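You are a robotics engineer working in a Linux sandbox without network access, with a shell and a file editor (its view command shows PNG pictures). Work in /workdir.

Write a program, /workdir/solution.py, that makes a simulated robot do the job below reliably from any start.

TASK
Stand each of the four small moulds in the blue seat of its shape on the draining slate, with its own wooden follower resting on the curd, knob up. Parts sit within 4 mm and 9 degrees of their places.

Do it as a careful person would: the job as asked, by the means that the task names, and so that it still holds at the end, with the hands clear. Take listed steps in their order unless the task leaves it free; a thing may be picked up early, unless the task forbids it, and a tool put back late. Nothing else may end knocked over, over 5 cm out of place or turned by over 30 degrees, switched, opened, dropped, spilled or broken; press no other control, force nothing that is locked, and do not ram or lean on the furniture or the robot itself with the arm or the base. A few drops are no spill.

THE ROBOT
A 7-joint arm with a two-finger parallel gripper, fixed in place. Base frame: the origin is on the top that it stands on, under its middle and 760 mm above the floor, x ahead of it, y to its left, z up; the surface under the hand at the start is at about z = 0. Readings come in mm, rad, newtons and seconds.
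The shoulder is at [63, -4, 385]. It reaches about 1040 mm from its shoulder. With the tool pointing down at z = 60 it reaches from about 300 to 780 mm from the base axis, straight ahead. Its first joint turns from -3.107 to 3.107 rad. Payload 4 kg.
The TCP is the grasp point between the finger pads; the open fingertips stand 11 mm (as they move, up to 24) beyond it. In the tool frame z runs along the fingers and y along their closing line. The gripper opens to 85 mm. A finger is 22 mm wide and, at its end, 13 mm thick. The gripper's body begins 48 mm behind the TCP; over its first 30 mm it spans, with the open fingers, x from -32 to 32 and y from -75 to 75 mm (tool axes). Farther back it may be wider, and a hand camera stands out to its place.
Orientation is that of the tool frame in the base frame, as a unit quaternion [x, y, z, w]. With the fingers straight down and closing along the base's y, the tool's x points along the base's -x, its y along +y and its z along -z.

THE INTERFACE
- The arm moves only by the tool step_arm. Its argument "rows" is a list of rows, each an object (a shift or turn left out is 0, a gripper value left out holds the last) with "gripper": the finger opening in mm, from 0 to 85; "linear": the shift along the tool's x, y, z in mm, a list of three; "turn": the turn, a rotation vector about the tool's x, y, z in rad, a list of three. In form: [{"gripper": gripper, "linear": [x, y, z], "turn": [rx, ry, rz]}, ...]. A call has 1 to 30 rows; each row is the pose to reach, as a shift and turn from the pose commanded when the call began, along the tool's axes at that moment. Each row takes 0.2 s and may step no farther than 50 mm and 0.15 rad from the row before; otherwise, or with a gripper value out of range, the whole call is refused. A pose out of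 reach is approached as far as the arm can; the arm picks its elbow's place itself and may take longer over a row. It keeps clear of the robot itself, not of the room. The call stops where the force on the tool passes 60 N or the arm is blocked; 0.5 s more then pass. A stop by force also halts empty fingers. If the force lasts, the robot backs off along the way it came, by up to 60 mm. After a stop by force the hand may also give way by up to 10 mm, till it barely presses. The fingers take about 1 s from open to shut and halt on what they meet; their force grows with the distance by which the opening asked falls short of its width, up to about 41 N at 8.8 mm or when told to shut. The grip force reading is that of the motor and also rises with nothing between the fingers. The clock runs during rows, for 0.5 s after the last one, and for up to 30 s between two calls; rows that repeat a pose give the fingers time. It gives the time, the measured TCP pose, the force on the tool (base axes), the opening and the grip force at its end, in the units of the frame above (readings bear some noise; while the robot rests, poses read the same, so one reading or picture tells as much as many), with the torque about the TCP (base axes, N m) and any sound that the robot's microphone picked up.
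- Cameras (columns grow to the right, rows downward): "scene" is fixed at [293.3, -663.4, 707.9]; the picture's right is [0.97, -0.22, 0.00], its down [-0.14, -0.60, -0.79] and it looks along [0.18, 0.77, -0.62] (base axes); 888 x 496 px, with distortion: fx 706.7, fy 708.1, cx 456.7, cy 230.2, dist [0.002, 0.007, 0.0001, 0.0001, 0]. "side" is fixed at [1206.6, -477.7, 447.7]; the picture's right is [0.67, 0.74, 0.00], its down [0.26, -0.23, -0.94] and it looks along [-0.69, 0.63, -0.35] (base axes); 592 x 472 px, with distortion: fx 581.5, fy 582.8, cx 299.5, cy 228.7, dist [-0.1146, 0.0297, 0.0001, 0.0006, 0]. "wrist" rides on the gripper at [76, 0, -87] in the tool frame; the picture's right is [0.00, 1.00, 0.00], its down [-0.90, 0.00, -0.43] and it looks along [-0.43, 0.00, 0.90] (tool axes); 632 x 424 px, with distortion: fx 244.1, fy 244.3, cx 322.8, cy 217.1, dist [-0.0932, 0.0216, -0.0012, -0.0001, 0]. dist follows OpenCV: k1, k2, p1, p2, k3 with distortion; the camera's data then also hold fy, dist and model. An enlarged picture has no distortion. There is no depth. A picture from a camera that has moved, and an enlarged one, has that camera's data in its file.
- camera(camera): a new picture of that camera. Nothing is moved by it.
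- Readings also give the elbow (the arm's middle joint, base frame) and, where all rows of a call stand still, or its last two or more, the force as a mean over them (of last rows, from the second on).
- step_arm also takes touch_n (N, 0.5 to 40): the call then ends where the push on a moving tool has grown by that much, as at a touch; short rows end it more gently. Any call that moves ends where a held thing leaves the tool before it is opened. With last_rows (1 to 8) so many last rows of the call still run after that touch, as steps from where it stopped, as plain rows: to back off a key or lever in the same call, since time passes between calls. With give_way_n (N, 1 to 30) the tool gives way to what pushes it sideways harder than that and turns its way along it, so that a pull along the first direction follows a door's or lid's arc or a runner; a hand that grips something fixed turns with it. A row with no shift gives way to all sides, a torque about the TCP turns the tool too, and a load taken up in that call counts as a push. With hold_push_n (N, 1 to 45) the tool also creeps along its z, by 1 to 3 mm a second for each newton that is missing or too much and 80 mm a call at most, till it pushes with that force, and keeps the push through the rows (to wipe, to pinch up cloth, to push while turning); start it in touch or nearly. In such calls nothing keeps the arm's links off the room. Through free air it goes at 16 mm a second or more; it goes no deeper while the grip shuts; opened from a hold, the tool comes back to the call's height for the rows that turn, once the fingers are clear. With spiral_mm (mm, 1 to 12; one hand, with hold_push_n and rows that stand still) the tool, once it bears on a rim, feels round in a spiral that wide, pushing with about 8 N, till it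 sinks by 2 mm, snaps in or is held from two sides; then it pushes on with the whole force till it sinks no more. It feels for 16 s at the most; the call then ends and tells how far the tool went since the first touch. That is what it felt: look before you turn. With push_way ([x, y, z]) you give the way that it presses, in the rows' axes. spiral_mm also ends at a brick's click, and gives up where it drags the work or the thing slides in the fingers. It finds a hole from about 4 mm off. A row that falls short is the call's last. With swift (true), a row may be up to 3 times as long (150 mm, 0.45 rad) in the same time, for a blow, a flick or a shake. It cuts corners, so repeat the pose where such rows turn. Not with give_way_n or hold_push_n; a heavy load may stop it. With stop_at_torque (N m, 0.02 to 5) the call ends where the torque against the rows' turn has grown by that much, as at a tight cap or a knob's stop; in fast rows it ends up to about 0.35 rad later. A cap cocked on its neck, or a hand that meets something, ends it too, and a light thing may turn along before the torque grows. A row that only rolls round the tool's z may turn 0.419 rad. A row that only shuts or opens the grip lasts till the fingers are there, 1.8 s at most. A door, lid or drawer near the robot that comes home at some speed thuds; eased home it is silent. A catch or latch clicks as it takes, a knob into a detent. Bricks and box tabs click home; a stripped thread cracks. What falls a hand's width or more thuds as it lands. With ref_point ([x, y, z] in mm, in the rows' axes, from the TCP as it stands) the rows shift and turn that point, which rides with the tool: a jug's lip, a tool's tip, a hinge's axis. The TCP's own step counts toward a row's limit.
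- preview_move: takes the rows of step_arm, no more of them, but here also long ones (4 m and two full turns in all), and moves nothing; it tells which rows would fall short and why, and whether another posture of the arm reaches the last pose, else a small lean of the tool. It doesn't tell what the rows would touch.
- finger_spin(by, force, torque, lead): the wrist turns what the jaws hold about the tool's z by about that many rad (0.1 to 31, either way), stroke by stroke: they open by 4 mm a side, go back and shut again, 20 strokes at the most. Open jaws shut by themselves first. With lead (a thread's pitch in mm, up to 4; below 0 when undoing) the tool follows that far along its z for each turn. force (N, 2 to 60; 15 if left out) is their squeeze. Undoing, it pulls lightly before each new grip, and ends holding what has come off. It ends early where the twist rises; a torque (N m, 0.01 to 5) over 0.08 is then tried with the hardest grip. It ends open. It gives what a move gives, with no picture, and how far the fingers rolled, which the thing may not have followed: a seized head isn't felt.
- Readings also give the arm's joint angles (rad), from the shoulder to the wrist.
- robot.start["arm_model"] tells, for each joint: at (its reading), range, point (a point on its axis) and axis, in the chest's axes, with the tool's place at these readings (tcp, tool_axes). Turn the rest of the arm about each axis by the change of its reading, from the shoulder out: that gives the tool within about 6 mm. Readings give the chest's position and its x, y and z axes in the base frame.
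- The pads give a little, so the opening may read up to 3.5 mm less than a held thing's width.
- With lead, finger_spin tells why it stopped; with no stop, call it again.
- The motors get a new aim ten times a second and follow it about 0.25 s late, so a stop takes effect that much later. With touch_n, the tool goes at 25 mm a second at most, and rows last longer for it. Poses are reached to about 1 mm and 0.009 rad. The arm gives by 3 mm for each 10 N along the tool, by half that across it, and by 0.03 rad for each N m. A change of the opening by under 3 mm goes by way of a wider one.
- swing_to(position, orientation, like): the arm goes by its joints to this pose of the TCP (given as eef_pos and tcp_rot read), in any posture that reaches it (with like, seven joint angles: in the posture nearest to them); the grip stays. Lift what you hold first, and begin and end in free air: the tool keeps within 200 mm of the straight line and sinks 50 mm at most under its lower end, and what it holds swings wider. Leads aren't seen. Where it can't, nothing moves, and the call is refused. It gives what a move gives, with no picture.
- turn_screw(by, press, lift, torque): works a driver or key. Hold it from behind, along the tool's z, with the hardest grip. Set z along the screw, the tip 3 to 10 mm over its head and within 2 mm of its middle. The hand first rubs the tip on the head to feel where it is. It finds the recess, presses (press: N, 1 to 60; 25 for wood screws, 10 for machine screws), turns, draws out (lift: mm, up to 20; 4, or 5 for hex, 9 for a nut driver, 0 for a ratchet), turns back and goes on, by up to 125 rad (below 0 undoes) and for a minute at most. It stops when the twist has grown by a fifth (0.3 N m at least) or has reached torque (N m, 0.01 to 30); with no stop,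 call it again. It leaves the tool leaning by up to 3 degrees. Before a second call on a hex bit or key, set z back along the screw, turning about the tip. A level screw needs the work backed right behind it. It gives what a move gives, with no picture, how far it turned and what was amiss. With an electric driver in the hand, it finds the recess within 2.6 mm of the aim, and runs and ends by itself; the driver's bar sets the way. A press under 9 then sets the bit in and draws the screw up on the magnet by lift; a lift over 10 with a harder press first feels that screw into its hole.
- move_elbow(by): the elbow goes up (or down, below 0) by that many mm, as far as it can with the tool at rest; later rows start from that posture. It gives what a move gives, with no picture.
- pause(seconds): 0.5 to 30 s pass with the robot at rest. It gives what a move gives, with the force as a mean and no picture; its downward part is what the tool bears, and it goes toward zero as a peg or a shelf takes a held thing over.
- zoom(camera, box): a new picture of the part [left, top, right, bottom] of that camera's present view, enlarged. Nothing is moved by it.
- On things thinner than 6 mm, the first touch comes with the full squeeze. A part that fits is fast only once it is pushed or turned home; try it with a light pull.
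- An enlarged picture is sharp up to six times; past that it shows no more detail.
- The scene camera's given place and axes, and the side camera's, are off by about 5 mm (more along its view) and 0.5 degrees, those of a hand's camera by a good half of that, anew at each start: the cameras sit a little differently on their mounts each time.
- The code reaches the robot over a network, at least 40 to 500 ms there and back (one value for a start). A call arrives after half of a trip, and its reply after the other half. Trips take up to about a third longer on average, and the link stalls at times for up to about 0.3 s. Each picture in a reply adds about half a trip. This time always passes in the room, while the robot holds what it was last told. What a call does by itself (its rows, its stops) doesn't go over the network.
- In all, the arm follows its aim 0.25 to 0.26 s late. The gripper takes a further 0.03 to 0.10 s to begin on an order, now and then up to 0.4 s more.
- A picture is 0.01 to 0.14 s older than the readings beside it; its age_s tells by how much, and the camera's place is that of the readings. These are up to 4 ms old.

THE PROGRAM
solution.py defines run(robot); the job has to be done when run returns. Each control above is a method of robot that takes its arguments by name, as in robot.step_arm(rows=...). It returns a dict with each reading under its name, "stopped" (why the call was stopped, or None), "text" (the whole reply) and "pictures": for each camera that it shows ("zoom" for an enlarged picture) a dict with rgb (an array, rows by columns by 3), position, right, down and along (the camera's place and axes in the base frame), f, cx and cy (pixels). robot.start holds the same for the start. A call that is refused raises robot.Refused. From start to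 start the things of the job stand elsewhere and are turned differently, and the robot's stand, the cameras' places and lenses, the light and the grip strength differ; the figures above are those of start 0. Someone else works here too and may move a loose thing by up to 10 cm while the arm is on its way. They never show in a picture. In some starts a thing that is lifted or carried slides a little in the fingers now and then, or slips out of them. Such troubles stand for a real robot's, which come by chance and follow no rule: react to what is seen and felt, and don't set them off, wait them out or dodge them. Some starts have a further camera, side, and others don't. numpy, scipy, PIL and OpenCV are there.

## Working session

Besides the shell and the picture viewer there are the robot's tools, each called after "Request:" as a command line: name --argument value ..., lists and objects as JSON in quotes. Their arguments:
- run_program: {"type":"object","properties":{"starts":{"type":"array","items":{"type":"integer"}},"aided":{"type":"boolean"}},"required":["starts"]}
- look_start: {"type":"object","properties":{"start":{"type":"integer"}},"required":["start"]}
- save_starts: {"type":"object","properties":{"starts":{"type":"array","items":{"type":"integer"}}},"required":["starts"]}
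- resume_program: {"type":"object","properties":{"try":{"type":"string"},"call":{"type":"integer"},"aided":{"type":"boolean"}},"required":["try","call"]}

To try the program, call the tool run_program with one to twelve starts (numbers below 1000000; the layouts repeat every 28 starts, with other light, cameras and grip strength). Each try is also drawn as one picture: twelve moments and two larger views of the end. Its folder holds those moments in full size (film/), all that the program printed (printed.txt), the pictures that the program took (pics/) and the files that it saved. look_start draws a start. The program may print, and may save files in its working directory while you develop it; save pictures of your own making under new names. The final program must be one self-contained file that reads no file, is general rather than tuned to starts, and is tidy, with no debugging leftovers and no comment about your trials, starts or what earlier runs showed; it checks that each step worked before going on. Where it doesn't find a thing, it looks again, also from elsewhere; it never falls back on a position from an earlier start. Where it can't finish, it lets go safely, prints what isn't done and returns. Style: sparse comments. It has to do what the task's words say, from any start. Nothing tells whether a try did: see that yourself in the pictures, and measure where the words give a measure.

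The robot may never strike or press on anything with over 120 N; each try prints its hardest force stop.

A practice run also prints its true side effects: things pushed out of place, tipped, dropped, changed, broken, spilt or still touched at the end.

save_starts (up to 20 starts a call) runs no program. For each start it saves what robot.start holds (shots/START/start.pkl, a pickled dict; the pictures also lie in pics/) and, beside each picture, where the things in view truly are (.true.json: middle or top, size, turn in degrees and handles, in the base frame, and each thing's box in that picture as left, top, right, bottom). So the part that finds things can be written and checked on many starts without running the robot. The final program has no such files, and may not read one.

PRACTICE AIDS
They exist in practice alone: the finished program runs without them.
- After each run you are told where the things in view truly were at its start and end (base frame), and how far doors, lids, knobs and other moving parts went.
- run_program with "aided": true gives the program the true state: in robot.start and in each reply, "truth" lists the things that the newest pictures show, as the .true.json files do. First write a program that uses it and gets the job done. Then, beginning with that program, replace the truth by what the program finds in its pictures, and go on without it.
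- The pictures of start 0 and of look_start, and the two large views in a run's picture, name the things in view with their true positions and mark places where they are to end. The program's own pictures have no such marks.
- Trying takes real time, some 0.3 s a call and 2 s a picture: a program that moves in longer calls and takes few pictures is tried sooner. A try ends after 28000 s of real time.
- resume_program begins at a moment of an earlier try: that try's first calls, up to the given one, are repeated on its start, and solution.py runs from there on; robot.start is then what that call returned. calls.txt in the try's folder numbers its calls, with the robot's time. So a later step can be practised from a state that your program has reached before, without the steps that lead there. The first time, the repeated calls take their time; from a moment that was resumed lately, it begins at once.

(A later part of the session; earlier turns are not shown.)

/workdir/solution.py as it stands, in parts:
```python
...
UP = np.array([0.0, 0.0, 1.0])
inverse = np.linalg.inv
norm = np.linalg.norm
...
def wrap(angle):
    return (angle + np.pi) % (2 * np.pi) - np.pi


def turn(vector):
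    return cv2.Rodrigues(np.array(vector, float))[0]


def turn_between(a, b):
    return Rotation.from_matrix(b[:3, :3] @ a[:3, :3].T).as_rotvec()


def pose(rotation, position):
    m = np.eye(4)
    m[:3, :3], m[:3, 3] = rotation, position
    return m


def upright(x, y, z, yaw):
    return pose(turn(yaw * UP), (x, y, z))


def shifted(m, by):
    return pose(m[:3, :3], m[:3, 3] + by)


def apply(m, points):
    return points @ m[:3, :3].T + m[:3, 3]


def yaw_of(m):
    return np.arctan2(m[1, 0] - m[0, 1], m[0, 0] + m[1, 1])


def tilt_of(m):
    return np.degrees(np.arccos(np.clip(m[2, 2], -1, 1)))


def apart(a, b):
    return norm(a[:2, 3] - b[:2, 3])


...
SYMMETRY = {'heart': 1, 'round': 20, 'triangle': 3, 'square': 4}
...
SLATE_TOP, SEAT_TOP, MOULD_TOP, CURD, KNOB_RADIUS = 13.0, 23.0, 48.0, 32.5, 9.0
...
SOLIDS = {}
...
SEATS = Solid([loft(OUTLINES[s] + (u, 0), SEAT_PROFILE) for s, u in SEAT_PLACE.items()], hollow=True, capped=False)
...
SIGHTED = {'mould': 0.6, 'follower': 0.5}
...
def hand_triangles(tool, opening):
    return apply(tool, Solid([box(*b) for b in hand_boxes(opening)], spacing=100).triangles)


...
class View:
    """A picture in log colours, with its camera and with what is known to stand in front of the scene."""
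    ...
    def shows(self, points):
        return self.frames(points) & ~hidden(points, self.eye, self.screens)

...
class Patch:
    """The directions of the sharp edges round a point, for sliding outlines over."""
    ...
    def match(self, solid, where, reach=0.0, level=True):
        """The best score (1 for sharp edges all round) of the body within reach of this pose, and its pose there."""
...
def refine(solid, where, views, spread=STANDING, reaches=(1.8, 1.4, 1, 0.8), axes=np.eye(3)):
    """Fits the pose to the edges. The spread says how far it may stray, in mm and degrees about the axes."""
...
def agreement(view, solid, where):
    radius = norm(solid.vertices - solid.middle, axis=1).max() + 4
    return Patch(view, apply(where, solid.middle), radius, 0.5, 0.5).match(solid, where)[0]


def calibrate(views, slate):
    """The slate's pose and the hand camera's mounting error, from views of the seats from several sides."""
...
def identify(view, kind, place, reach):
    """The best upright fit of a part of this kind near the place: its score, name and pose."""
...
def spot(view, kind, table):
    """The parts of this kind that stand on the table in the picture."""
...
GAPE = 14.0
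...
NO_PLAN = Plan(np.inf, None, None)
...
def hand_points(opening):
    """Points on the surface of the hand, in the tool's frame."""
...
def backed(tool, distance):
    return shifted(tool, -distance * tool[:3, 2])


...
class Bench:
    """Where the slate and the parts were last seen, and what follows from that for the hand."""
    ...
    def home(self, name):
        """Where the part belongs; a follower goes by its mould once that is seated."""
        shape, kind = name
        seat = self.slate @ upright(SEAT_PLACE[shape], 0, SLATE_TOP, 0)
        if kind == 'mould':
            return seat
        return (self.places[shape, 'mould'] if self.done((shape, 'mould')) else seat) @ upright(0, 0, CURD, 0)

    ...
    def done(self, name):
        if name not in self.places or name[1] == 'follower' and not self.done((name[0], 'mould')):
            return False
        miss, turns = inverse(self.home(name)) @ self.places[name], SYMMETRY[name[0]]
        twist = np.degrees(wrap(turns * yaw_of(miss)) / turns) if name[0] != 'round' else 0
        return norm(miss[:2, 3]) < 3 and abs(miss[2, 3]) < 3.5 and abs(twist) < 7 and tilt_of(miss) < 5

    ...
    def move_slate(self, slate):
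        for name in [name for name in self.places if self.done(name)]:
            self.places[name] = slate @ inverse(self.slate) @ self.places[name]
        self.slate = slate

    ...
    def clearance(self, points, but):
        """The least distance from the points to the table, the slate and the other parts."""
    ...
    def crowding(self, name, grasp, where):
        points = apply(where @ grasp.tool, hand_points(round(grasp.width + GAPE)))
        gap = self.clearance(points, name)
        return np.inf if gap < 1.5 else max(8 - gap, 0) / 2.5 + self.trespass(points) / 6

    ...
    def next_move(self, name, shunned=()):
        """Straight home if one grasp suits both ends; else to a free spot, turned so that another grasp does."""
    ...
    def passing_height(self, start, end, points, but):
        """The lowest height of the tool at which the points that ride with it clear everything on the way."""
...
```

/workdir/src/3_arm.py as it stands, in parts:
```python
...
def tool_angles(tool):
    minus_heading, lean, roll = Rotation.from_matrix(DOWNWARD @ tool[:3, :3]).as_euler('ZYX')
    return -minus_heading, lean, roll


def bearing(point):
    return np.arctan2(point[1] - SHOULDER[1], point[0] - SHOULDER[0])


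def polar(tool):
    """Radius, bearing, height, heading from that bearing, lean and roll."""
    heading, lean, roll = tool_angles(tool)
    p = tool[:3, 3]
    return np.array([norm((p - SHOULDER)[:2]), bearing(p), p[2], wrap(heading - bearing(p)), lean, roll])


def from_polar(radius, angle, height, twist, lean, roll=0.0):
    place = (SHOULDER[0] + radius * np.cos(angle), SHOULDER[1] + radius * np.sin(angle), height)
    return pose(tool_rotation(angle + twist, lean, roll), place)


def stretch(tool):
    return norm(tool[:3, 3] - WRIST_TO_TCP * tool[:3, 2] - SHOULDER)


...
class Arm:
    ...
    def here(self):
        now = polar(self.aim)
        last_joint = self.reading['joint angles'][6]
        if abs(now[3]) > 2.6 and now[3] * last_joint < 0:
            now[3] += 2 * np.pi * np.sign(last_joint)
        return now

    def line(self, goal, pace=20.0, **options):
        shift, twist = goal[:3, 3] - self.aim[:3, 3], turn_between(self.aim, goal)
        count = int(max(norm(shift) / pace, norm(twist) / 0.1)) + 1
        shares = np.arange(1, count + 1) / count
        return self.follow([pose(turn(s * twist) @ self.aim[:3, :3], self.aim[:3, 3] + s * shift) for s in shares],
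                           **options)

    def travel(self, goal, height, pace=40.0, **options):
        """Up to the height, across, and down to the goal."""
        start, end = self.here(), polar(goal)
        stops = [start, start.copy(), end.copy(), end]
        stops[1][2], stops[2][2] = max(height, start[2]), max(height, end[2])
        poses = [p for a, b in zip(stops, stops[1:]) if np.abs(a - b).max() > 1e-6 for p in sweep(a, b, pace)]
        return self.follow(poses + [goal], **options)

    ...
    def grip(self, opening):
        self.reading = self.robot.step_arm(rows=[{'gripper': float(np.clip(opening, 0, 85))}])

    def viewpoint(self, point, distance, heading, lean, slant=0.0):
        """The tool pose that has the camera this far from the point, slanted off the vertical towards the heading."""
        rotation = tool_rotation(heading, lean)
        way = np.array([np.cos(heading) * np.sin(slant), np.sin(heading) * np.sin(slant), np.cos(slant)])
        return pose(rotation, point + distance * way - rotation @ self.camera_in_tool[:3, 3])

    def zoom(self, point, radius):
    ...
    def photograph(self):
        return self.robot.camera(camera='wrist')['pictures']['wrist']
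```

```bash
cd /workdir && cat > src/5_job.py <<'EOF'
# The job

LIP = {'mould': SEAT_TOP - SLATE_TOP, 'follower': MOULD_TOP - CURD}
IN_HAND = (4, 0.7, 4, 0.7, 6, 4)
SEATED = (10, 10, 5, 3, 3, 10)


class Setback(Exception):
    """A step went wrong; the hand is empty and the job goes on from what is seen next."""


class GiveUp(Exception):
    pass


class Job:
    def __init__(self, robot):
        self.arm, self.bench = Arm(robot), Bench()
        self.last_seen = {}
        self.shunned = []
        self.held = None

    # Moving and looking

    def riding_points(self, opening):
        points = hand_points(round(opening))
        if self.held:
            points = np.concatenate([points, apply(self.in_hand, SOLIDS[self.held].vertices)])
        return points

    def go(self, goal, opening=None):
        """Through free air to the goal, over whatever stands in the way."""
        for _ in range(2):
            if self.arm.wound_up():
                self.unwind()
            points = self.riding_points(opening or self.arm.opening)
            height = self.bench.passing_height(self.arm.here(), polar(goal), points, self.held)
            stopped = self.arm.travel(goal, max(height, 100 if self.held else 110), 30 if self.held else 40, opening=opening)
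            self.check_hold()
            if not stopped:
                return
            self.unwind()
        raise Setback(f'the arm did not get there: {stopped}')

    def unwind(self):
        radius, angle, _, twist, lean, roll = self.arm.here()
        self.arm.line(shifted(self.arm.aim, max(260 - self.arm.aim[2, 3], 0) * UP), 30)
        self.check_hold()
        self.arm.swing(from_polar(np.clip(radius, 480, 600), angle, 260, np.clip(twist, -2, 2), lean, roll))
        self.check_hold()

    def view(self, point=None, radius=None, screens=()):
        picture = self.arm.photograph() if point is None else self.arm.zoom(point, radius)
        screens = [hand_triangles(self.arm.tool, self.arm.opening), *screens]
        return View(picture, self.arm.mount_error, np.concatenate(screens))

    def overview(self, point, distance=380.0, twist=0.0):
        """Brings the camera over the point, or as near to that as the arm goes with ease."""
        for lean in (0.35, 0.5, 0.2, 0.65):
            for slant in (0, -0.2, 0.2, -0.4, 0.4, -0.6, 0.6):
                tool = self.arm.viewpoint(point, distance, bearing(point) + twist, lean, slant)
                if 330 < stretch(tool) < 690:
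                    return tool
        raise Setback('no viewpoint is in reach')

    def survey_from(self, tool):
        if self.arm.wound_up() or self.arm.travel(tool, 260, opening=85):
            self.unwind()
            self.arm.travel(tool, 260, opening=85)

    # Finding things

    def find_slate(self):
        """Looks round for the blue seats, then measures them and the camera's mounting from several sides."""
        facing = bearing(self.arm.aim[:3, 3])
        angles = sorted(np.arange(-2.4, 2.5, 0.6), key=lambda a: abs(a - facing) + 0.5 * abs(a))
        for radius, angle in [(r, a) for r in (480, 360, 560) for a in angles]:
            self.survey_from(from_polar(radius, angle, 400, 0, 0.35))
            score, slate = find_slate(self.view())
            if score < 0.25:
                continue
            self.survey_from(self.overview(slate[:3, 3], 330))
            views = [self.view(slate[:3, 3], 180)]
            score, slate = find_slate(views[0])
            if score < 0.3:
                continue
            centre = slate[:3, 3] + 20 * UP
            for distance, twist, lean, slant in ((290, 1.57, 0.3, 0.1), (290, -1.57, 0.3, 0.1), (330, -1.57, 0, 0.6)):
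                self.survey_from(self.arm.viewpoint(centre, distance, bearing(centre) + twist, lean, slant))
                views.append(self.view(centre, 130))
            slate, mount_error = calibrate(views, slate)
            if min(agreement(view, SEATS, slate) for view in views) > 0.55:
                self.bench.slate, self.arm.mount_error = upright(*slate[:3, 3], yaw_of(slate)), mount_error
                return
        raise GiveUp('the slate was not found')

    def record(self, name, where):
        self.bench.note(name, where)
        self.last_seen[name] = where

    def spot_missing(self, view):
        for kind in SIGHTED:
            if any(name[1] == kind and name not in self.bench.places for name in SOLIDS):
                for _, name, where in sorted(spot(view, kind, self.bench.table), key=first, reverse=True):
                    taken = any(apart(where, other) < 30 for other in self.bench.places.values())
                    if name not in self.bench.places and not taken and self.bench.clearance(where[None, :3, 3] + 12 * UP, name) > 10:
                        self.record(name, where)

    def search(self):
        """Looks over the table, the likeliest places first, till every part is found."""
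        bench = self.bench
        points = [from_polar(radius, angle, bench.table + 20, 0, 0)[:3, 3]
                  for radius in (330, 520, 710) for angle in np.arange(-2.6, 2.6, 230 / radius)]
        points += [where[:3, 3] + 20 * UP for name, where in self.last_seen.items() if name not in bench.places]
        for _ in range(14):
            missing = [name for name in SOLIDS if name not in bench.places]
            if not missing:
                break
            hints = [self.last_seen[name] for name in missing if name in self.last_seen]
            middle = np.mean([where[:3, 3] for where in hints[:1] or [bench.slate, *bench.places.values()]], 0)
            point = points.pop(np.argmin([norm(p - middle) for p in points]))
            self.survey_from(self.overview(point))
            self.spot_missing(self.view(point, 200))
        if bench.places and not bench.open_side:
            middle = np.mean([where[:3, 3] for where in bench.places.values()], 0)
            bench.open_side = np.sign(apply(inverse(bench.slate), middle)[1])

    def review(self, view, name):
        """Measures the part anew and tells how far it has moved; forgets it and its neighbours if they are gone."""
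        bench, before = self.bench, self.bench.places[name]
        for other, where in list(bench.places.items()):
            points = apply(where, SOLIDS[other].vertices)
            if other == name or not bench.done(other) and view.shows(points).mean() > 0.9:
                score, seen, where = identify(view, other[1], where[:3, 3], 12)
                if seen == other and score > SIGHTED[other[1]]:
                    self.record(other, where)
                else:
                    del bench.places[other]
        self.spot_missing(view)
        if name not in bench.places:
            raise Setback('it is not where it was')
        corners = SOLIDS[name].vertices
        turned = [bench.places[name] @ upright(0, 0, 0, 2 * np.pi * k / SYMMETRY[name[0]]) for k in range(SYMMETRY[name[0]])]
        bench.places[name] = min(turned, key=lambda where: norm(turn_between(where, before)))
        return norm(apply(bench.places[name], corners) - apply(before, corners), axis=1).max()

    # Handling a part

    def check_hold(self):
        if self.held and (self.arm.reading['finger_force'] < 15 or abs(self.arm.opening - self.grasp.width) > 5):
            name, self.held = self.held, None
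            self.last_seen[name] = upright(*(self.arm.tool @ self.in_hand)[:2, 3], self.bench.table, 0)
            self.bench.places.pop(name, None)
            self.arm.line(shifted(self.arm.aim, 60 * UP), 30)
            raise Setback('it slipped out of the fingers')

    def pick(self, name, grasp):
        arm, bench = self.arm, self.bench
        opening = grasp.width + GAPE
        self.go(backed(bench.places[name] @ grasp.tool, 100), 85)
        if self.review(self.view(apply(bench.places[name], SOLIDS[name].middle), 110), name) > 7:
            raise Setback('it has been moved')
        arm.line(backed(bench.places[name] @ grasp.tool, 50), 30)
        if self.review(self.view(apply(bench.places[name], SOLIDS[name].middle), 45), name) > 4:
            raise Setback('it has been moved')
        tool = bench.places[name] @ grasp.tool
        if bench.crowding(name, grasp, bench.places[name]) == np.inf:
            raise Setback('there is no room for the fingers')
        arm.line(backed(tool, 40), opening=opening)
        stopped = arm.line(tool, touch_n=4)
        if not stopped:
            arm.grip(grasp.width - 12)
        if stopped or arm.reading['finger_force'] < 20 or abs(arm.opening - grasp.width) > 4:
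            self.shunned.append(tool)
            arm.grip(opening)
            arm.line(backed(arm.aim, 70), 30)
            raise Setback('the fingers did not get hold of it')
        self.held, self.grasp, self.in_hand = name, grasp, inverse(arm.tool) @ bench.places[name]
        arm.line(shifted(arm.aim, 12 * UP))
        self.check_hold()

    def measure_hold(self):
        """Finds how the part sits in the fingers; it may have slid or swung about the pads."""
        solid, tool = SOLIDS[self.held], self.arm.tool
        centre = apply(tool @ self.in_hand, solid.middle)
        view = self.view(centre, 45)
        patch = Patch(view, centre, 55, 0.6, 0.8)
        tries = []
        for swing in np.radians(np.arange(-16, 17, 4)):
            for sunk in (-3, 0, 3, 6, 10):
                where = shifted(tool @ pose(turn((0, swing, 0)), (0, 0, 0)) @ self.in_hand, -sunk * UP)
                score, moved = patch.match(solid, where, 4, level=False)
                tries.append((score - 0.25 * abs(swing) - 0.004 * (abs(sunk) + norm((moved - where)[:3, 3])), moved))
        fits = [refine(solid, where, [view], IN_HAND, axes=tool[:3, :3])
                for where in (tool @ self.in_hand, *(where for _, where in sorted(tries, key=first)[-3:]))]
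        scores = [agreement(view, solid, where) for where in fits]
        best = np.argmax(scores + np.array([0.03, 0, 0, 0]))
        if scores[best] > 0.3:
            self.in_hand = inverse(tool) @ fits[best]

    def measure_home(self, name, target):
        """Measures the seat or the mould that is to take the held part, and gives the target anew."""
        bench, mould = self.bench, (name[0], 'mould')
        within = inverse(bench.home(name)) @ target
        held = apply(self.arm.tool @ self.in_hand, SOLIDS[name].triangles)
        if name == mould:
            view = self.view(target[:3, 3], 90, [held, *bench.screens(name)])
            _, slate = Patch(view, apply(bench.slate, SEATS.middle), 180, 0.8, 1.0).match(SEATS, bench.slate, 8)
            slate = refine(SEATS, slate, [view], (10, 10, 0.05, 0.02, 0.02, 0.3))
            bench.move_slate(slate)
        else:
            view = self.view(target[:3, 3] + 10 * UP, 50, [held])
            where = bench.places[mould]
            _, where = Patch(view, apply(where, SOLIDS[mould].middle), 60, 0.6, 0.8).match(SOLIDS[mould], where, 5)
            self.record(mould, refine(SOLIDS[mould], where, [view]))
        return bench.home(name) @ within

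    def lower(self, target, lip):
        """Lowers the held part till it bears, and tells how far it stands above the target."""
        hand = inverse(self.in_hand)
        self.arm.line(shifted(target, (lip + 5) * UP) @ hand, 15)
        self.check_hold()
        self.arm.line(shifted(target, -4 * UP) @ hand, touch_n=8)
        self.check_hold()
        return (self.arm.tool @ self.in_hand)[2, 3] - target[2, 3]

    def release(self):
        name, self.held = self.held, None
        self.record(name, self.arm.tool @ self.in_hand)
        self.arm.grip(self.grasp.width + 9)
        self.arm.line(backed(self.arm.aim, 35), 15)
        self.arm.line(backed(self.arm.aim, 60), 30, opening=85)

    def place(self, name, target):
        arm, bench = self.arm, self.bench
        homeward = target[2, 3] > bench.table + 5
        for _ in range(3):
            heading = tool_angles(target @ self.grasp.tool)[0]
            aside = np.array([-50 * np.cos(heading), -50 * np.sin(heading), 0])
            lookout = shifted(target, aside + 30 * UP)
            while bench.clearance(apply(lookout @ self.grasp.tool, self.riding_points(arm.opening)), name) < 12:
                lookout = shifted(lookout, 4 * UP)
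            self.go(lookout @ self.grasp.tool)
            self.measure_hold()
            if homeward:
                target = self.measure_home(name, target)
            arm.line(shifted(target, (lookout - target)[2, 3] * UP) @ inverse(self.in_hand), 20)
            self.check_hold()
            if self.lower(target, LIP[name[1]]) < 3:
                self.release()
                return
            arm.line(shifted(arm.aim, 20 * UP))
        raise GiveUp('it does not go in')

    def inspect(self, name):
        """Measures a part that has been set down."""
        bench, solid = self.bench, SOLIDS[name]
        where = bench.places[name]
        view = self.view(apply(where, solid.middle), 50, bench.screens(name))
        _, where = Patch(view, apply(where, solid.middle), 60, 0.6, 0.8).match(solid, where, 4)
        where = refine(solid, where, [view], SEATED)
        if agreement(view, solid, where) < 0.45:
            del bench.places[name]
            raise Setback('it is not where it was put')
        self.record(name, where)

    def move(self, name, plan):
        self.pick(name, plan.grasp)
        self.place(name, plan.target)
        self.inspect(name)

    def undone(self):
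        return [name for name in SOLIDS if not self.bench.done(name)]

    def work(self):
        arm, bench = self.arm, self.bench
        arm.line(shifted(arm.aim, max(360 - arm.aim[2, 3], 0) * UP), 40)
        arm.swing(from_polar(480, bearing(arm.aim[:3, 3]), 400, 0, 0.35))
        self.find_slate()
        for _ in range(30):
            self.search()
            ready = [name for name in self.undone()
                     if name in bench.places and (name[1] == 'mould' or bench.done((name[0], 'mould')))]
            plans = [(bench.next_move(name, self.shunned), name) for name in ready]
            plan, name = min(plans, key=lambda p: p[0].cost + 10 * (p[1][1] == 'follower'), default=(NO_PLAN, None))
            if plan.grasp is None:
                return
            try:
                self.move(name, plan)
            except Setback as setback:
                print(f'{" ".join(name)}: {setback}')
                if self.held:
                    raise GiveUp(str(setback))


def run(robot):
    job = Job(robot)
    try:
        job.work()
    except GiveUp as reason:
        print(f'Stopped: {reason}')
    job.arm.line(shifted(job.arm.aim, 100 * UP), 30)
    left = job.undone()
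    print('Not done: ' + ', '.join(' '.join(name) for name in left) if left else 'All moulds and followers are in place.')
EOF
python3 - <<'EOF'
a=open('/workdir/src/3_arm.py').read()
a=a.replace('''    def line(self, goal''','''    def wound_up(self):
        joints = np.abs(self.reading['joint angles'])
        return joints[2] > 1.1 or joints[4] > 2.0 or joints[6] > 3.0

    def line(self, goal''')
open('/workdir/src/3_arm.py','w').write(a.rstrip()+'\n')
EOF
cat > dev/spy.py <<'EOF'


import pickle, time, traceback
_run = run
def run(robot):
    T={}; log=[]; out=open('trace.txt','w'); state={}
    def say(*a): print('%6.1f'%state.get('t',0),*a,file=out,flush=True)
    def note(r):
        state['t']=r.get('t',state.get('t',0))
        for t in r.get('truth') or []: T[t['name']]=dict(t,t=state['t'])
    note(robot.start)
    class Spy:
        def __getattr__(s,n):
            f=getattr(robot,n)
            if n in ('start','Refused'): return f
            def g(**k):
                r=f(**k); note(r); state['n']=state.get('n',0)+1
                if n not in ('zoom','camera','preview_move'):
                    say('   #%d'%state['n'],n,len(k.get('rows',())),{a:b for a,b in k.items() if a not in ('rows','like','position','orientation')} or '',r['eef_pos'],'F',r['force'],'w',r['grip_width'],r['finger_force'],'j',np.round(r['joint angles'],1).tolist(),(r['stopped'] or '')[:70],r.get('sound') or '')
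                return r
            return g
    def err(name,w):
        t=T.get(' '.join(name))
        if not t: return ''
        k=SYMMETRY[name[0]]; c=apply(w,SOLIDS[name].middle)
        return 'err %s yaw %.1f tilt %.1f/%s age %.0f'%((c-t['centre']).round(1).tolist(),np.degrees(wrap(k*(yaw_of(w)-np.radians(t['yaw'])))/k),tilt_of(w),t['tilt'],state['t']-t['t'])
    def hook(cls,n,after=None,before=None):
        f=getattr(cls,n)
        def g(self,*a,**k):
            state['in']=n
            if before: say(n,'<',before(self,*a,**k))
            try: r=f(self,*a,**k)
            except Exception as e: say(n,'!',repr(e)); raise
            if after: say(n,'>',after(self,r,*a,**k))
            return r
        setattr(cls,n,g)
    def keep(self,v,*a,**k):
        p=dict(v.picture); p['png']=cv2.imencode('.jpg',p.pop('rgb'),[cv2.IMWRITE_JPEG_QUALITY,98])[1]
        log.append(dict(tag=traceback.extract_stack()[-3].name,t=state['t'],pic=p,tool=self.arm.tool,w=self.arm.opening,T=dict(T),mount=self.arm.mount_error,held=self.held,in_hand=getattr(self,'in_hand',None),places=dict(self.bench.places),slate=self.bench.slate))
        state['v']=v
        return '%d #%d %s'%(len(log)-1,state['n'],log[-1]['tag'])
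    hook(Job,'view',keep)
    hook(Job,'record',lambda s,r,n,w:(n,w[:3,3].round(1).tolist(),'%.2f'%agreement(state['v'],SOLIDS[n],w),err(n,w),s.bench.done(n)))
    hook(Job,'move',before=lambda s,n,p:(n,'cost %.1f'%p.cost,polar(s.bench.places[n]@p.grasp.tool).round(2).tolist(),polar(p.target@p.grasp.tool).round(2).tolist(),round(p.grasp.width,1)))
    def pre(s): state['ih']=s.in_hand; return ''
    def post(s,r):
        d=s.in_hand@inverse(state['ih']); c=apply(state['ih'],SOLIDS[s.held].middle)
        return (apply(d,c)-c).round(1).tolist(),np.degrees(turn_between(np.eye(4),d)).round(1).tolist(),'%.2f'%agreement(state['v'],SOLIDS[s.held],s.arm.tool@s.in_hand),err(s.held,s.arm.tool@s.in_hand)
    hook(Job,'measure_hold',post,pre)
    hook(Job,'measure_home',lambda s,r,n,t:((r-t)[:3,3].round(1).tolist(),'%.2f'%np.degrees(wrap(yaw_of(r)-yaw_of(t)))))
    hook(Job,'lower',lambda s,r,*a:r)
    hook(Job,'unwind',before=lambda s:'')
    hook(Job,'find_slate',lambda s,r:(s.bench.slate[:3,3].round(1).tolist(),np.degrees(yaw_of(s.bench.slate)).round(1),s.arm.mount_error.round(3).tolist()))
    for n,a,b in EXTRA: hook(Job,n,a,b)
    try: _run(Spy())
    except Exception: traceback.print_exc(file=out); print(traceback.format_exc()[-600:])
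    say('end cpu %.0f'%time.process_time()); out.close()
    pickle.dump(log,open('log.pkl','wb'))
EXTRA=[]
EOF
cat > dev/build.sh <<'EOF'
cd /workdir
python3 - "$@" <<'PY'
import glob,sys
parts=[open(f).read().strip('\n') for f in sorted(glob.glob('src/[0-9]*.py'))]
s='\n\n\n'.join(parts)+'\n'
for extra in sys.argv[1:]: s+=open('dev/%s.py'%extra).read()
open('solution.py','w').write(s)
PY
EOF
sh dev/build.sh spy && python3 -c "import solution"
```

```text
(no output)
```

Request:
run_program --starts '[0,2]' --aided true

```text
start 0: the program ran to its end; ended at 297 s after 174 calls; force stops 0; side effects: none; picture: runs/010_start0/film.png
truly, at the start (base frame, mm): heart mould middle [373.0, -14.0, 24.0], turned 96.0 degrees; heart follower middle [347.0, 113.0, 20.0], turned -21.0 degrees; round mould middle [478.0, 12.0, 24.0], turned 180.0 degrees; round follower middle [891.0, 106.0, 20.0], turned 100.0 degrees; triangle mould middle [642.0, 18.0, 24.0], turned 68.0 degrees; triangle follower middle [499.0, -69.0, 20.0], turned 25.0 degrees; square mould middle [769.0, 28.0, 24.0], turned -124.0 degrees; square follower middle [534.0, 91.0, 20.0], turned 40.0 degrees; kitchen scale tare button middle [655.0, -194.0, 19.0], slid to -0.0 (shut 0.0, open 2.0); draining slate middle [745.0, -92.0, 12.0], turned 180.0 degrees; wooden board middle [496.0, -292.0, 15.0], turned -164.0 degrees
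truly, at the end (base frame, mm): heart mould middle [864.0, -89.0, 38.0], turned -180.0 degrees; heart follower middle [865.0, -89.0, 67.0], turned -180.0 degrees; round mould middle [784.0, -93.0, 38.0], turned -179.0 degrees; round follower middle [783.0, -94.0, 67.0], turned 98.0 degrees; triangle mould middle [702.0, -90.0, 38.0], turned 60.0 degrees; triangle follower middle [703.0, -89.0, 67.0], turned 60.0 degrees; square mould middle [626.0, -93.0, 38.0], turned -90.0 degrees; square follower middle [625.0, -94.0, 67.0], turned 0.0 degrees; draining slate middle [745.0, -92.0, 12.0], turned 180.0 degrees; measuring jug middle [920.0, -250.0, 73.0], turned 20.0 degrees; kitchen scale tare button middle [655.0, -194.0, 19.0], slid to -0.0 (shut 0.0, open 2.0); kitchen scale middle [710.0, -280.0, 9.0], turned 180.0 degrees; ladle middle [1170.0, -216.0, 44.0], turned -178.0 degrees
truly, parts that move: kitchen scale tare button slides from 0 (shut) to 2 (open) mm: -0 at the start, -0 to -0 on the way, -0 at the end
All moulds and followers are in place.

start 2: the program ran to its end; ended at 360 s after 190 calls; force stops 0; side effects: none; picture: runs/010_start2/film.png
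truly, at the start (base frame, mm): heart mould middle [281.0, 538.0, 24.0], turned -167.0 degrees; heart follower middle [479.0, 532.0, 20.0], turned -2.0 degrees; round mould middle [354.0, 437.0, 24.0], turned -99.0 degrees; round follower middle [645.0, 367.0, 20.0], turned 52.0 degrees; triangle mould middle [670.0, 218.0, 24.0], turned -109.0 degrees; triangle follower middle [709.0, 304.0, 20.0], turned 13.0 degrees; square mould middle [562.0, 308.0, 24.0], turned 104.0 degrees; square follower middle [502.0, 388.0, 20.0], turned 135.0 degrees; measuring jug middle [544.0, -50.0, 73.0], turned -25.0 degrees; draining slate middle [532.0, 186.0, 12.0], turned 135.0 degrees; kitchen scale middle [375.0, 78.0, 9.0], turned 135.0 degrees; kitchen scale tare button middle [397.0, 177.0, 19.0], slid to -0.0 (shut 0.0, open 2.0); ladle middle [746.0, -202.0, 44.0], turned 137.0 degrees; ricotta basket middle [435.0, -180.0, 36.0], turned 135.0 degrees; dial thermometer middle [280.0, -204.0, 6.0], turned -125.0 degrees
truly, at the end (base frame, mm): heart mould middle [618.0, 105.0, 38.0], turned 135.0 degrees; heart follower middle [617.0, 106.0, 67.0], turned 135.0 degrees; round mould middle [559.0, 158.0, 38.0], turned -171.0 degrees; round follower middle [560.0, 158.0, 67.0], turned 43.0 degrees; triangle mould middle [509.0, 214.0, 38.0], turned -104.0 degrees; triangle follower middle [503.0, 220.0, 67.0], turned 16.0 degrees; square mould middle [448.0, 270.0, 38.0], turned 45.0 degrees; square follower middle [447.0, 271.0, 67.0], turned 135.0 degrees; measuring jug middle [544.0, -50.0, 73.0], turned -25.0 degrees; draining slate middle [532.0, 186.0, 12.0], turned 135.0 degrees; ladle middle [746.0, -202.0, 44.0], turned 137.0 degrees; kitchen scale tare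 button middle [397.0, 177.0, 19.0], slid to -0.0 (shut 0.0, open 2.0); kitchen scale middle [375.0, 78.0, 9.0], turned 135.0 degrees; ricotta basket middle [435.0, -180.0, 36.0], turned 135.0 degrees; cheesecloth middle [904.0, -56.0, 0.0]
truly, parts that move: kitchen scale tare button slides from 0 (shut) to 2 (open) mm: -0 at the start, -0 to -0 on the way, -0 at the end
All moulds and followers are in place.
```

View /workdir/runs/010_start2/film.png

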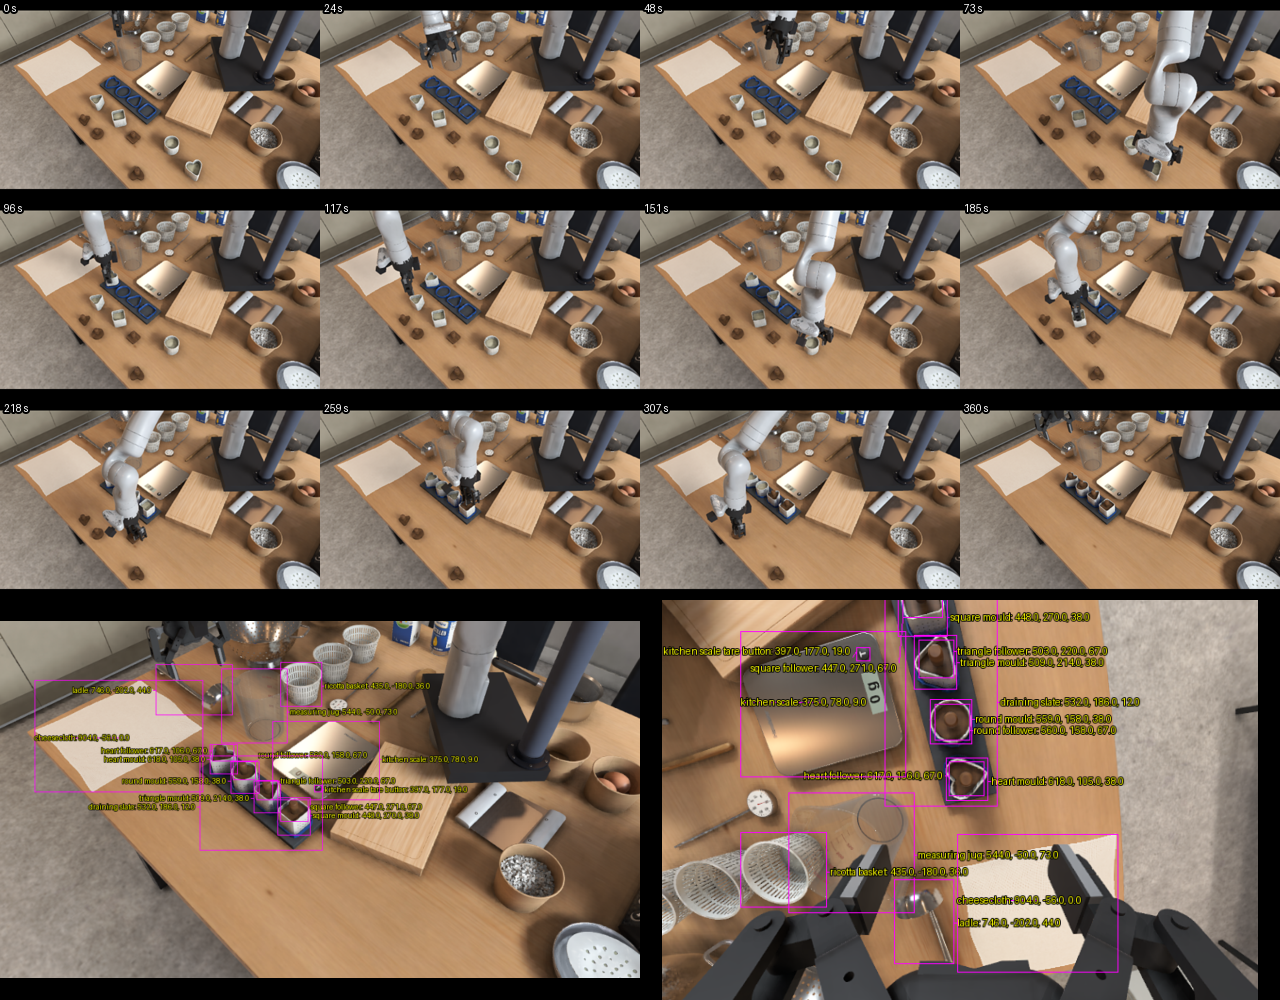

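```bash
cd /workdir/runs/010_start0; grep -v '   #' trace.txt | grep -v 'view >' | grep -v 'measure_hold <' | cut -c1-190 | sed 's/np.float64//g' | head -120
```

```text
  32.3 find_slate > ([745.2, -92.4, 0.6], (179.9), [0.796, -1.597, 0.278, -0.006, 0.0, 0.001])
  40.8 record > (('square', 'mould'), [769.6, 27.7, 0.6], '0.90', 'err [0.6, -0.3, 0.6] yaw -0.3 tilt 0.0/0 age 0', np.False_)
  40.8 record > (('triangle', 'mould'), [647.2, 16.4, 0.6], '0.76', 'err [1.1, 0.1, 0.6] yaw -0.3 tilt 0.0/0 age 0', np.False_)
  40.8 record > (('round', 'follower'), [892.6, 106.1, 0.6], '0.68', 'err [1.6, 0.1, 0.3] yaw 0.5 tilt 0.0/0 age 0', False)
  49.5 record > (('round', 'mould'), [478.7, 11.9, 0.6], '0.78', 'err [0.7, -0.1, 0.6] yaw -0.5 tilt 0.0/0 age 0', np.False_)
  49.5 record > (('triangle', 'follower'), [501.8, -73.6, 0.6], '0.79', 'err [0.9, -0.6, 0.3] yaw -0.3 tilt 0.0/0 age 0', False)
  49.5 record > (('square', 'follower'), [534.7, 91.3, 0.6], '0.74', 'err [0.7, 0.3, 0.3] yaw 1.3 tilt 0.0/0 age 0', False)
  85.4 record > (('heart', 'follower'), [348.9, 115.0, 0.6], '0.61', 'err [1.0, -0.2, 0.3] yaw -0.6 tilt 0.0/0 age 0', False)
  92.5 record > (('heart', 'mould'), [370.6, -14.5, 0.6], '0.66', 'err [0.1, -0.3, 0.6] yaw -0.8 tilt 0.0/0 age 0', np.False_)
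  92.5 move < (('triangle', 'mould'), 'cost 0.0', [587.87, 0.02, 39.43, 0.11, 0.0, 0.0], [652.89, -0.15, 52.43, 0.15, 0.0, 0.0], (49.6))
  98.4 record > (('triangle', 'mould'), [647.3, 16.0, 0.6], '0.78', 'err [1.2, -0.3, 0.6] yaw -0.2 tilt 0.0/0 age 0', np.False_)
  99.8 record > (('triangle', 'mould'), [646.8, 16.0, 0.6], '0.79', 'err [0.8, -0.3, 0.6] yaw -0.2 tilt 0.0/0 age 0', np.False_)
 109.1 measure_hold > ([0.2, 0.1, -0.1], [0.0, 0.0, -0.1], '0.62', 'err [0.6, 0.1, 0.3] yaw -0.1 tilt 0.7/1 age 0')
 109.1 measure_home > ([0.2, -0.2, 0.0], '-0.05')
 113.6 lower > 1.1088438676999264
 113.6 record > (('triangle', 'mould'), [706.7, -92.1, 14.8], '0.33', 'err [0.9, 0.0, 0.8] yaw -0.1 tilt 0.2/0 age 0', np.True_)
 116.9 record > (('triangle', 'mould'), [707.9, -92.3, 15.6], '0.75', 'err [1.8, -0.1, 1.6] yaw -0.3 tilt 0.8/0 age 0', np.True_)
 116.9 move < (('square', 'mould'), 'cost 0.4', [708.69, 0.04, 41.06, -0.64, 0.21, 0.0], [572.63, -0.16, 54.06, 0.16, 0.21, -0.0], (50.8))
 119.6 record > (('square', 'mould'), [769.2, 28.0, 0.6], '0.87', 'err [0.2, -0.0, 0.6] yaw -0.4 tilt 0.0/0 age 0', np.False_)
 119.6 record > (('round', 'follower'), [892.1, 106.4, 0.6], '0.71', 'err [1.1, 0.4, 0.3] yaw 4.1 tilt 0.0/0 age 0', False)
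 121.6 record > (('square', 'mould'), [769.1, 27.7, 0.6], '0.86', 'err [0.1, -0.3, 0.6] yaw -0.5 tilt 0.0/0 age 0', np.False_)
 133.7 measure_hold > ([0.0, 1.2, 0.4], [0.1, 0.1, 0.5], '0.64', 'err [0.3, -0.1, 0.2] yaw -0.4 tilt 0.3/0 age 0')
 133.7 measure_home > ([-0.2, -0.4, 0.0], '0.05')
 138.2 lower > 0.792394567214199
 138.2 record > (('square', 'mould'), [626.4, -93.1, 14.4], '0.49', 'err [0.4, -0.1, 0.4] yaw -0.1 tilt 0.1/0 age 0', np.True_)
 141.5 record > (('square', 'mould'), [626.9, -93.3, 15.2], '0.82', 'err [0.9, -0.3, 1.2] yaw 0.0 tilt 0.1/0 age 0', np.True_)
 141.5 move < (('round', 'mould'), 'cost 0.5', [417.3, 0.03, 40.08, -0.04, 0.21, 0.0], [729.14, -0.13, 53.08, 0.13, 0.21, -0.0], (55.8))
 144.4 record > (('round', 'mould'), [478.8, 11.6, 0.6], '0.82', 'err [0.8, -0.4, 0.6] yaw -0.3 tilt 0.0/0 age 0', np.False_)
 144.4 record > (('triangle', 'follower'), [501.6, -73.9, 0.6], '0.76', 'err [0.8, -0.9, 0.3] yaw 0.0 tilt 0.0/0 age 0', np.False_)
 144.4 record > (('square', 'follower'), [534.6, 91.1, 0.6], '0.78', 'err [0.6, 0.1, 0.3] yaw 0.6 tilt 0.0/0 age 0', np.False_)
 146.5 record > (('round', 'mould'), [478.7, 11.7, 0.7], '0.84', 'err [0.7, -0.3, 0.7] yaw -0.6 tilt 0.0/0 age 0', np.False_)
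 156.8 measure_hold > ([0.3, 0.8, 0.1], [0.0, 0.2, 0.2], '0.67', 'err [1.2, 0.0, 0.7] yaw -0.3 tilt 0.6/0 age 0')
 156.8 measure_home > ([0.0, 0.4, 0.0], '0.03')
 162.1 lower > 1.3801397983876882
 162.1 record > (('round', 'mould'), [785.2, -93.3, 15.0], '0.67', 'err [1.3, -0.3, 1.0] yaw 0.2 tilt 0.2/0 age 0', np.True_)
 165.4 record > (('round', 'mould'), [785.6, -93.5, 15.6], '0.79', 'err [1.5, -0.5, 1.6] yaw 0.3 tilt 0.2/0 age 0', np.True_)
 165.4 move < (('heart', 'mould'), 'cost 2.5', [312.71, -0.03, 40.93, -1.45, 0.59, 0.0], [803.3, -0.11, 53.94, 0.11, 0.59, 0.0], (56.3))
 169.7 record > (('triangle', 'follower'), [501.8, -73.5, 0.6], '0.77', 'err [0.9, -0.5, 0.3] yaw 0.3 tilt 0.0/0 age 0', np.False_)
 169.7 record > (('heart', 'mould'), [370.6, -14.0, 0.6], '0.83', 'err [0.1, 0.3, 0.6] yaw -0.1 tilt 0.0/0 age 0', np.False_)
 171.9 record > (('heart', 'mould'), [370.5, -14.0, 0.6], '0.90', 'err [0.1, 0.2, 0.6] yaw -0.2 tilt 0.0/0 age 0', np.False_)
 183.4 measure_hold > ([0.5, 0.2, 0.2], [-0.4, -0.1, 2.3], '0.64', 'err [0.3, 0.2, 0.4] yaw -0.0 tilt 1.1/0 age 0')
 183.4 measure_home > ([-0.5, 0.4, -0.0], '0.01')
 188.4 lower > 1.6010195775160412
 188.4 record > (('heart', 'mould'), [864.1, -91.4, 15.3], '0.28', 'err [0.1, 0.2, 0.2] yaw 0.0 tilt 0.1/1 age 0', np.True_)
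 191.7 record > (('heart', 'mould'), [864.1, -91.9, 14.8], '0.83', 'err [0.1, -0.4, 0.8] yaw -0.1 tilt 0.2/0 age 0', np.True_)
 191.7 move < (('square', 'follower'), 'cost 1.3', [483.3, 0.19, 44.18, 0.26, 0.0, -0.0], [573.79, -0.16, 91.23, -0.1, 0.0, 0.0], (18.0))
 195.4 record > (('square', 'follower'), [534.6, 91.1, 0.6], '0.81', 'err [0.6, 0.1, 0.3] yaw 0.3 tilt 0.0/0 age 0', np.False_)
 197.1 record > (('square', 'follower'), [534.4, 90.8, 0.6], '0.81', 'err [0.4, -0.2, 0.3] yaw 0.3 tilt 0.0/0 age 0', np.False_)
 206.7 measure_hold > ([1.3, 0.3, -0.9], [0.1, -0.6, -0.0], '0.63', 'err [0.4, -0.4, 1.8] yaw -0.4 tilt 0.8/0 age 0')
 206.7 record > (('square', 'mould'), [626.9, -93.3, 15.2], '0.77', 'err [0.9, -0.3, 1.2] yaw -0.1 tilt 0.1/0 age 0', np.True_)
 206.7 measure_home > ([0.5, -0.7, -0.0], '-0.13')
 211.3 lower > 0.9564288049296934
 211.3 record > (('square', 'follower'), [626.0, -94.3, 48.6], '0.39', 'err [1.0, -0.3, 1.3] yaw 0.2 tilt 0.1/0 age 0', np.True_)
 214.5 record > (('square', 'follower'), [625.2, -94.7, 50.5], '0.72', 'err [1.2, -0.5, 3.1] yaw 0.3 tilt 3.0/0 age 0', np.True_)
 214.5 move < (('triangle', 'follower'), 'cost 1.3', [447.85, -0.16, 44.18, -0.18, 0.0, -0.0], [652.75, -0.14, 91.68, 0.4, 0.01, -0.0], (18.0))
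 217.1 record > (('triangle', 'follower'), [501.6, -73.8, 0.6], '0.77', 'err [0.7, -0.9, 0.3] yaw 0.6 tilt 0.0/0 age 0', np.False_)
 218.6 record > (('triangle', 'follower'), [501.2, -73.7, 0.6], '0.75', 'err [0.4, -0.7, 0.3] yaw 0.3 tilt 0.0/0 age 0', np.False_)
 228.5 measure_hold > ([-0.5, 0.7, 1.1], [0.1, 0.5, 0.4], '0.53', 'err [0.3, -0.4, -0.8] yaw -0.5 tilt 1.8/1 age 0')
 228.5 record > (('triangle', 'mould'), [707.3, -92.2, 15.6], '0.79', 'err [1.2, -0.0, 1.6] yaw -0.2 tilt 0.8/0 age 0', np.True_)
 228.5 measure_home > ([-0.0, -0.3, -0.0], '-0.07')
 232.8 lower > -1.4919275300417354
 232.8 record > (('triangle', 'follower'), [707.2, -92.0, 46.6], '0.38', 'err [0.2, -0.8, 0.3] yaw -0.1 tilt 0.5/0 age 0', np.True_)
 236.6 record > (('triangle', 'follower'), [708.0, -91.4, 49.0], '0.56', 'err [1.1, -0.3, 1.7] yaw -0.1 tilt 0.6/0 age 0', np.True_)
 236.6 move < (('round', 'follower'), 'cost 3.2', [828.37, 0.13, 46.23, 0.07, 0.59, -0.0], [720.36, -0.13, 93.61, 0.08, 0.6, 0.0], (18.0))
 239.4 record > (('round', 'follower'), [891.8, 106.2, 0.6], '0.71', 'err [0.8, 0.2, 0.3] yaw -1.6 tilt 0.0/0 age 0', np.False_)
 240.8 record > (('round', 'follower'), [891.6, 106.1, 0.6], '0.72', 'err [0.6, 0.1, 0.3] yaw -5.2 tilt 0.0/0 age 0', np.False_)
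 253.0 measure_hold > ([0.2, 0.2, -0.2], [0.0, 0.0, -0.0], '0.36', 'err [0.7, -0.3, 1.3] yaw -5.5 tilt 0.3/0 age 0')
 253.0 record > (('round', 'mould'), [784.7, -93.4, 15.6], '0.84', 'err [0.6, -0.5, 1.6] yaw 0.3 tilt 0.2/0 age 0', np.True_)
 253.0 measure_home > ([-0.4, -0.3, -0.0], '-0.01')
 257.8 lower > 2.6996124030681443
 257.8 record > (('round', 'follower'), [784.2, -93.9, 50.8], '0.35', 'err [1.1, 0.2, 3.4] yaw -7.7 tilt 0.4/0 age 0', np.True_)
 261.1 record > (('round', 'follower'), [783.2, -94.4, 50.5], '0.63', 'err [0.2, -0.2, 3.1] yaw -6.5 tilt 0.6/0 age 0', np.True_)
 261.1 move < (('heart', 'follower'), 'cost 4.5', [314.09, 0.35, 46.22, 1.89, 0.59, 0.0], [799.95, -0.11, 92.94, -0.42, 0.59, -0.0], (18.0))
 266.3 record > (('heart', 'follower'), [349.2, 114.8, 0.6], '0.77', 'err [1.3, -0.4, 0.3] yaw -0.5 tilt 0.0/0 age 0', np.False_)
 268.0 record > (('heart', 'follower'), [349.7, 114.7, 0.6], '0.76', 'err [1.8, -0.5, 0.3] yaw -0.1 tilt 0.0/0 age 0', np.False_)
 274.2 unwind < 
 286.2 measure_hold > ([1.4, 0.2, 0.2], [-0.1, -0.3, 0.7], '0.41', 'err [0.4, -0.3, 1.1] yaw -1.2 tilt 0.7/1 age 0')
 286.2 record > (('heart', 'mould'), [863.9, -91.7, 14.8], '0.82', 'err [0.0, -0.2, 0.8] yaw -0.2 tilt 0.2/0 age 0', np.True_)
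 286.2 measure_home > ([-0.1, 0.2, 0.0], '-0.16')
 291.3 lower > 0.797654111703757
 291.3 record > (('heart', 'follower'), [865.5, -91.7, 48.1], '0.34', 'err [0.5, -0.3, 0.8] yaw -1.4 tilt 0.1/1 age 0', np.True_)
 295.6 record > (('heart', 'follower'), [864.9, -91.1, 49.5], '0.73', 'err [-0.1, 0.2, 2.1] yaw -0.4 tilt 0.2/0 age 0', np.True_)
 297.1 end cpu 59
```

```bash
cd /workdir; ls runs/010_start0 runs/010_start0/film; cat runs/010_start0/printed.txt; python3 - <<'EOF'
import cv2,glob,numpy as np
f=sorted(glob.glob('runs/010_start0/film/*.png')); ims=[cv2.imread(x) for x in f]; print(ims[0].shape)
cv2.imwrite('dev/a.jpg',np.vstack([np.hstack([ims[k] for k in r]) for r in ((5,7),(8,10))]))
EOF
grep '   #' runs/010_start0/trace.txt | sed -n '14,30p' | cut -c1-200
```

```text
runs/010_start0:
calls.txt
film
film.png
log.pkl
pics
printed.txt
solution.py
trace.txt

runs/010_start0/film:
00_0s.png
01_26s.png
02_50s.png
03_68s.png
04_93s.png
05_110s.png
06_134s.png
07_159s.png
08_195s.png
09_219s.png
10_258s.png
11_297s.png
All moulds and followers are in place.
(400, 640, 3)
  85.4    #24 step_arm 19  [480.8, 228.4, 292.0] F [-0.1, -0.4, -0.5] w 85.2 0.1 j [0.2, 0.3, -0.3, 1.9, 0.3, 0.5, -0.2]  
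  92.5    #26 step_arm 8  [489.5, 80.9, 262.9] F [0.2, -0.1, 1.2] w 85.2 0.0 j [-0.0, 0.3, -0.3, 2.1, 0.2, 0.4, -0.2]  
  98.4    #28 step_arm 10  [647.8, 11.6, 139.2] F [-0.2, 0.1, -0.7] w 85.2 0.1 j [-0.1, 0.9, -0.2, 1.3, 0.2, 0.9, -0.0]  
  99.8    #30 step_arm 2  [647.4, 11.5, 91.5] F [-0.2, 0.3, -0.4] w 85.2 0.1 j [-0.1, 1.0, -0.2, 1.3, 0.2, 0.9, -0.0]  
 101.6    #32 step_arm 1  [647.1, 11.6, 80.2] F [0.1, -0.1, 0.2] w 64.1 0.1 j [-0.1, 1.0, -0.2, 1.3, 0.2, 0.8, -0.0]  
 103.8    #33 step_arm 3 {'touch_n': 4} [648.1, 11.5, 37.9] F [-0.4, -0.1, -0.7] w 64.1 0.0 j [-0.1, 1.1, -0.2, 1.3, 0.2, 0.8, -0.0]  
 104.9    #34 step_arm 1  [647.1, 11.5, 38.9] F [-0.8, -0.4, -0.5] w 49.8 40.9 j [-0.1, 1.1, -0.2, 1.3, 0.2, 0.8, -0.0]  
 105.7    #35 step_arm 1  [647.4, 10.9, 50.7] F [-0.9, 0.4, -0.7] w 49.8 41.0 j [-0.1, 1.1, -0.2, 1.3, 0.2, 0.8, -0.0]  
 109.1    #36 step_arm 14  [655.8, -97.4, 82.5] F [0.6, 0.1, -0.7] w 49.8 40.9 j [-0.3, 1.1, -0.2, 1.2, 0.2, 0.9, 0.0]  
 111.2    #39 step_arm 3  [704.6, -96.7, 81.7] F [-0.5, -0.1, -0.8] w 49.8 40.9 j [-0.2, 1.2, -0.2, 1.0, 0.2, 1.0, 0.0]  
 111.9    #40 step_arm 1  [705.9, -97.2, 67.9] F [0.4, 0.4, 1.1] w 49.8 40.6 j [-0.2, 1.2, -0.2, 1.0, 0.2, 1.0, 0.0]  
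 113.6    #41 step_arm 1 {'touch_n': 8} [706.2, -96.6, 52.9] F [-0.4, -0.9, 0.1] w 49.8 40.8 j [-0.2, 1.2, -0.2, 1.0, 0.2, 1.0, 0.0] stopped in row 1: the force on the tool changed by as much as was a
 114.6    #42 step_arm 1  [705.5, -96.4, 52.9] F [-0.4, 0.2, 0.9] w 58.4 0.1 j [-0.2, 1.2, -0.2, 1.0, 0.2, 1.0, 0.0]  
 115.7    #43 step_arm 3  [705.9, -96.4, 88.4] F [-0.9, -0.1, 0.1] w 58.4 0.0 j [-0.2, 1.2, -0.2, 1.0, 0.2, 1.0, 0.0]  
 116.9    #44 step_arm 3  [705.5, -95.8, 147.9] F [0.1, -0.6, -0.4] w 84.8 0.0 j [-0.2, 1.1, -0.2, 0.9, 0.2, 1.1, 0.0]  
 119.6    #46 step_arm 9  [750.7, 40.3, 139.3] F [-0.6, 0.2, 1.1] w 84.8 0.2 j [0.1, 1.1, 0.1, 1.0, 0.1, 0.9, -0.8]  
 121.6    #48 step_arm 2  [759.0, 34.6, 89.0] F [0.4, -0.2, -0.7] w 84.8 0.1 j [0.1, 1.1, 0.1, 1.0, 0.1, 0.9, -0.8]  
```

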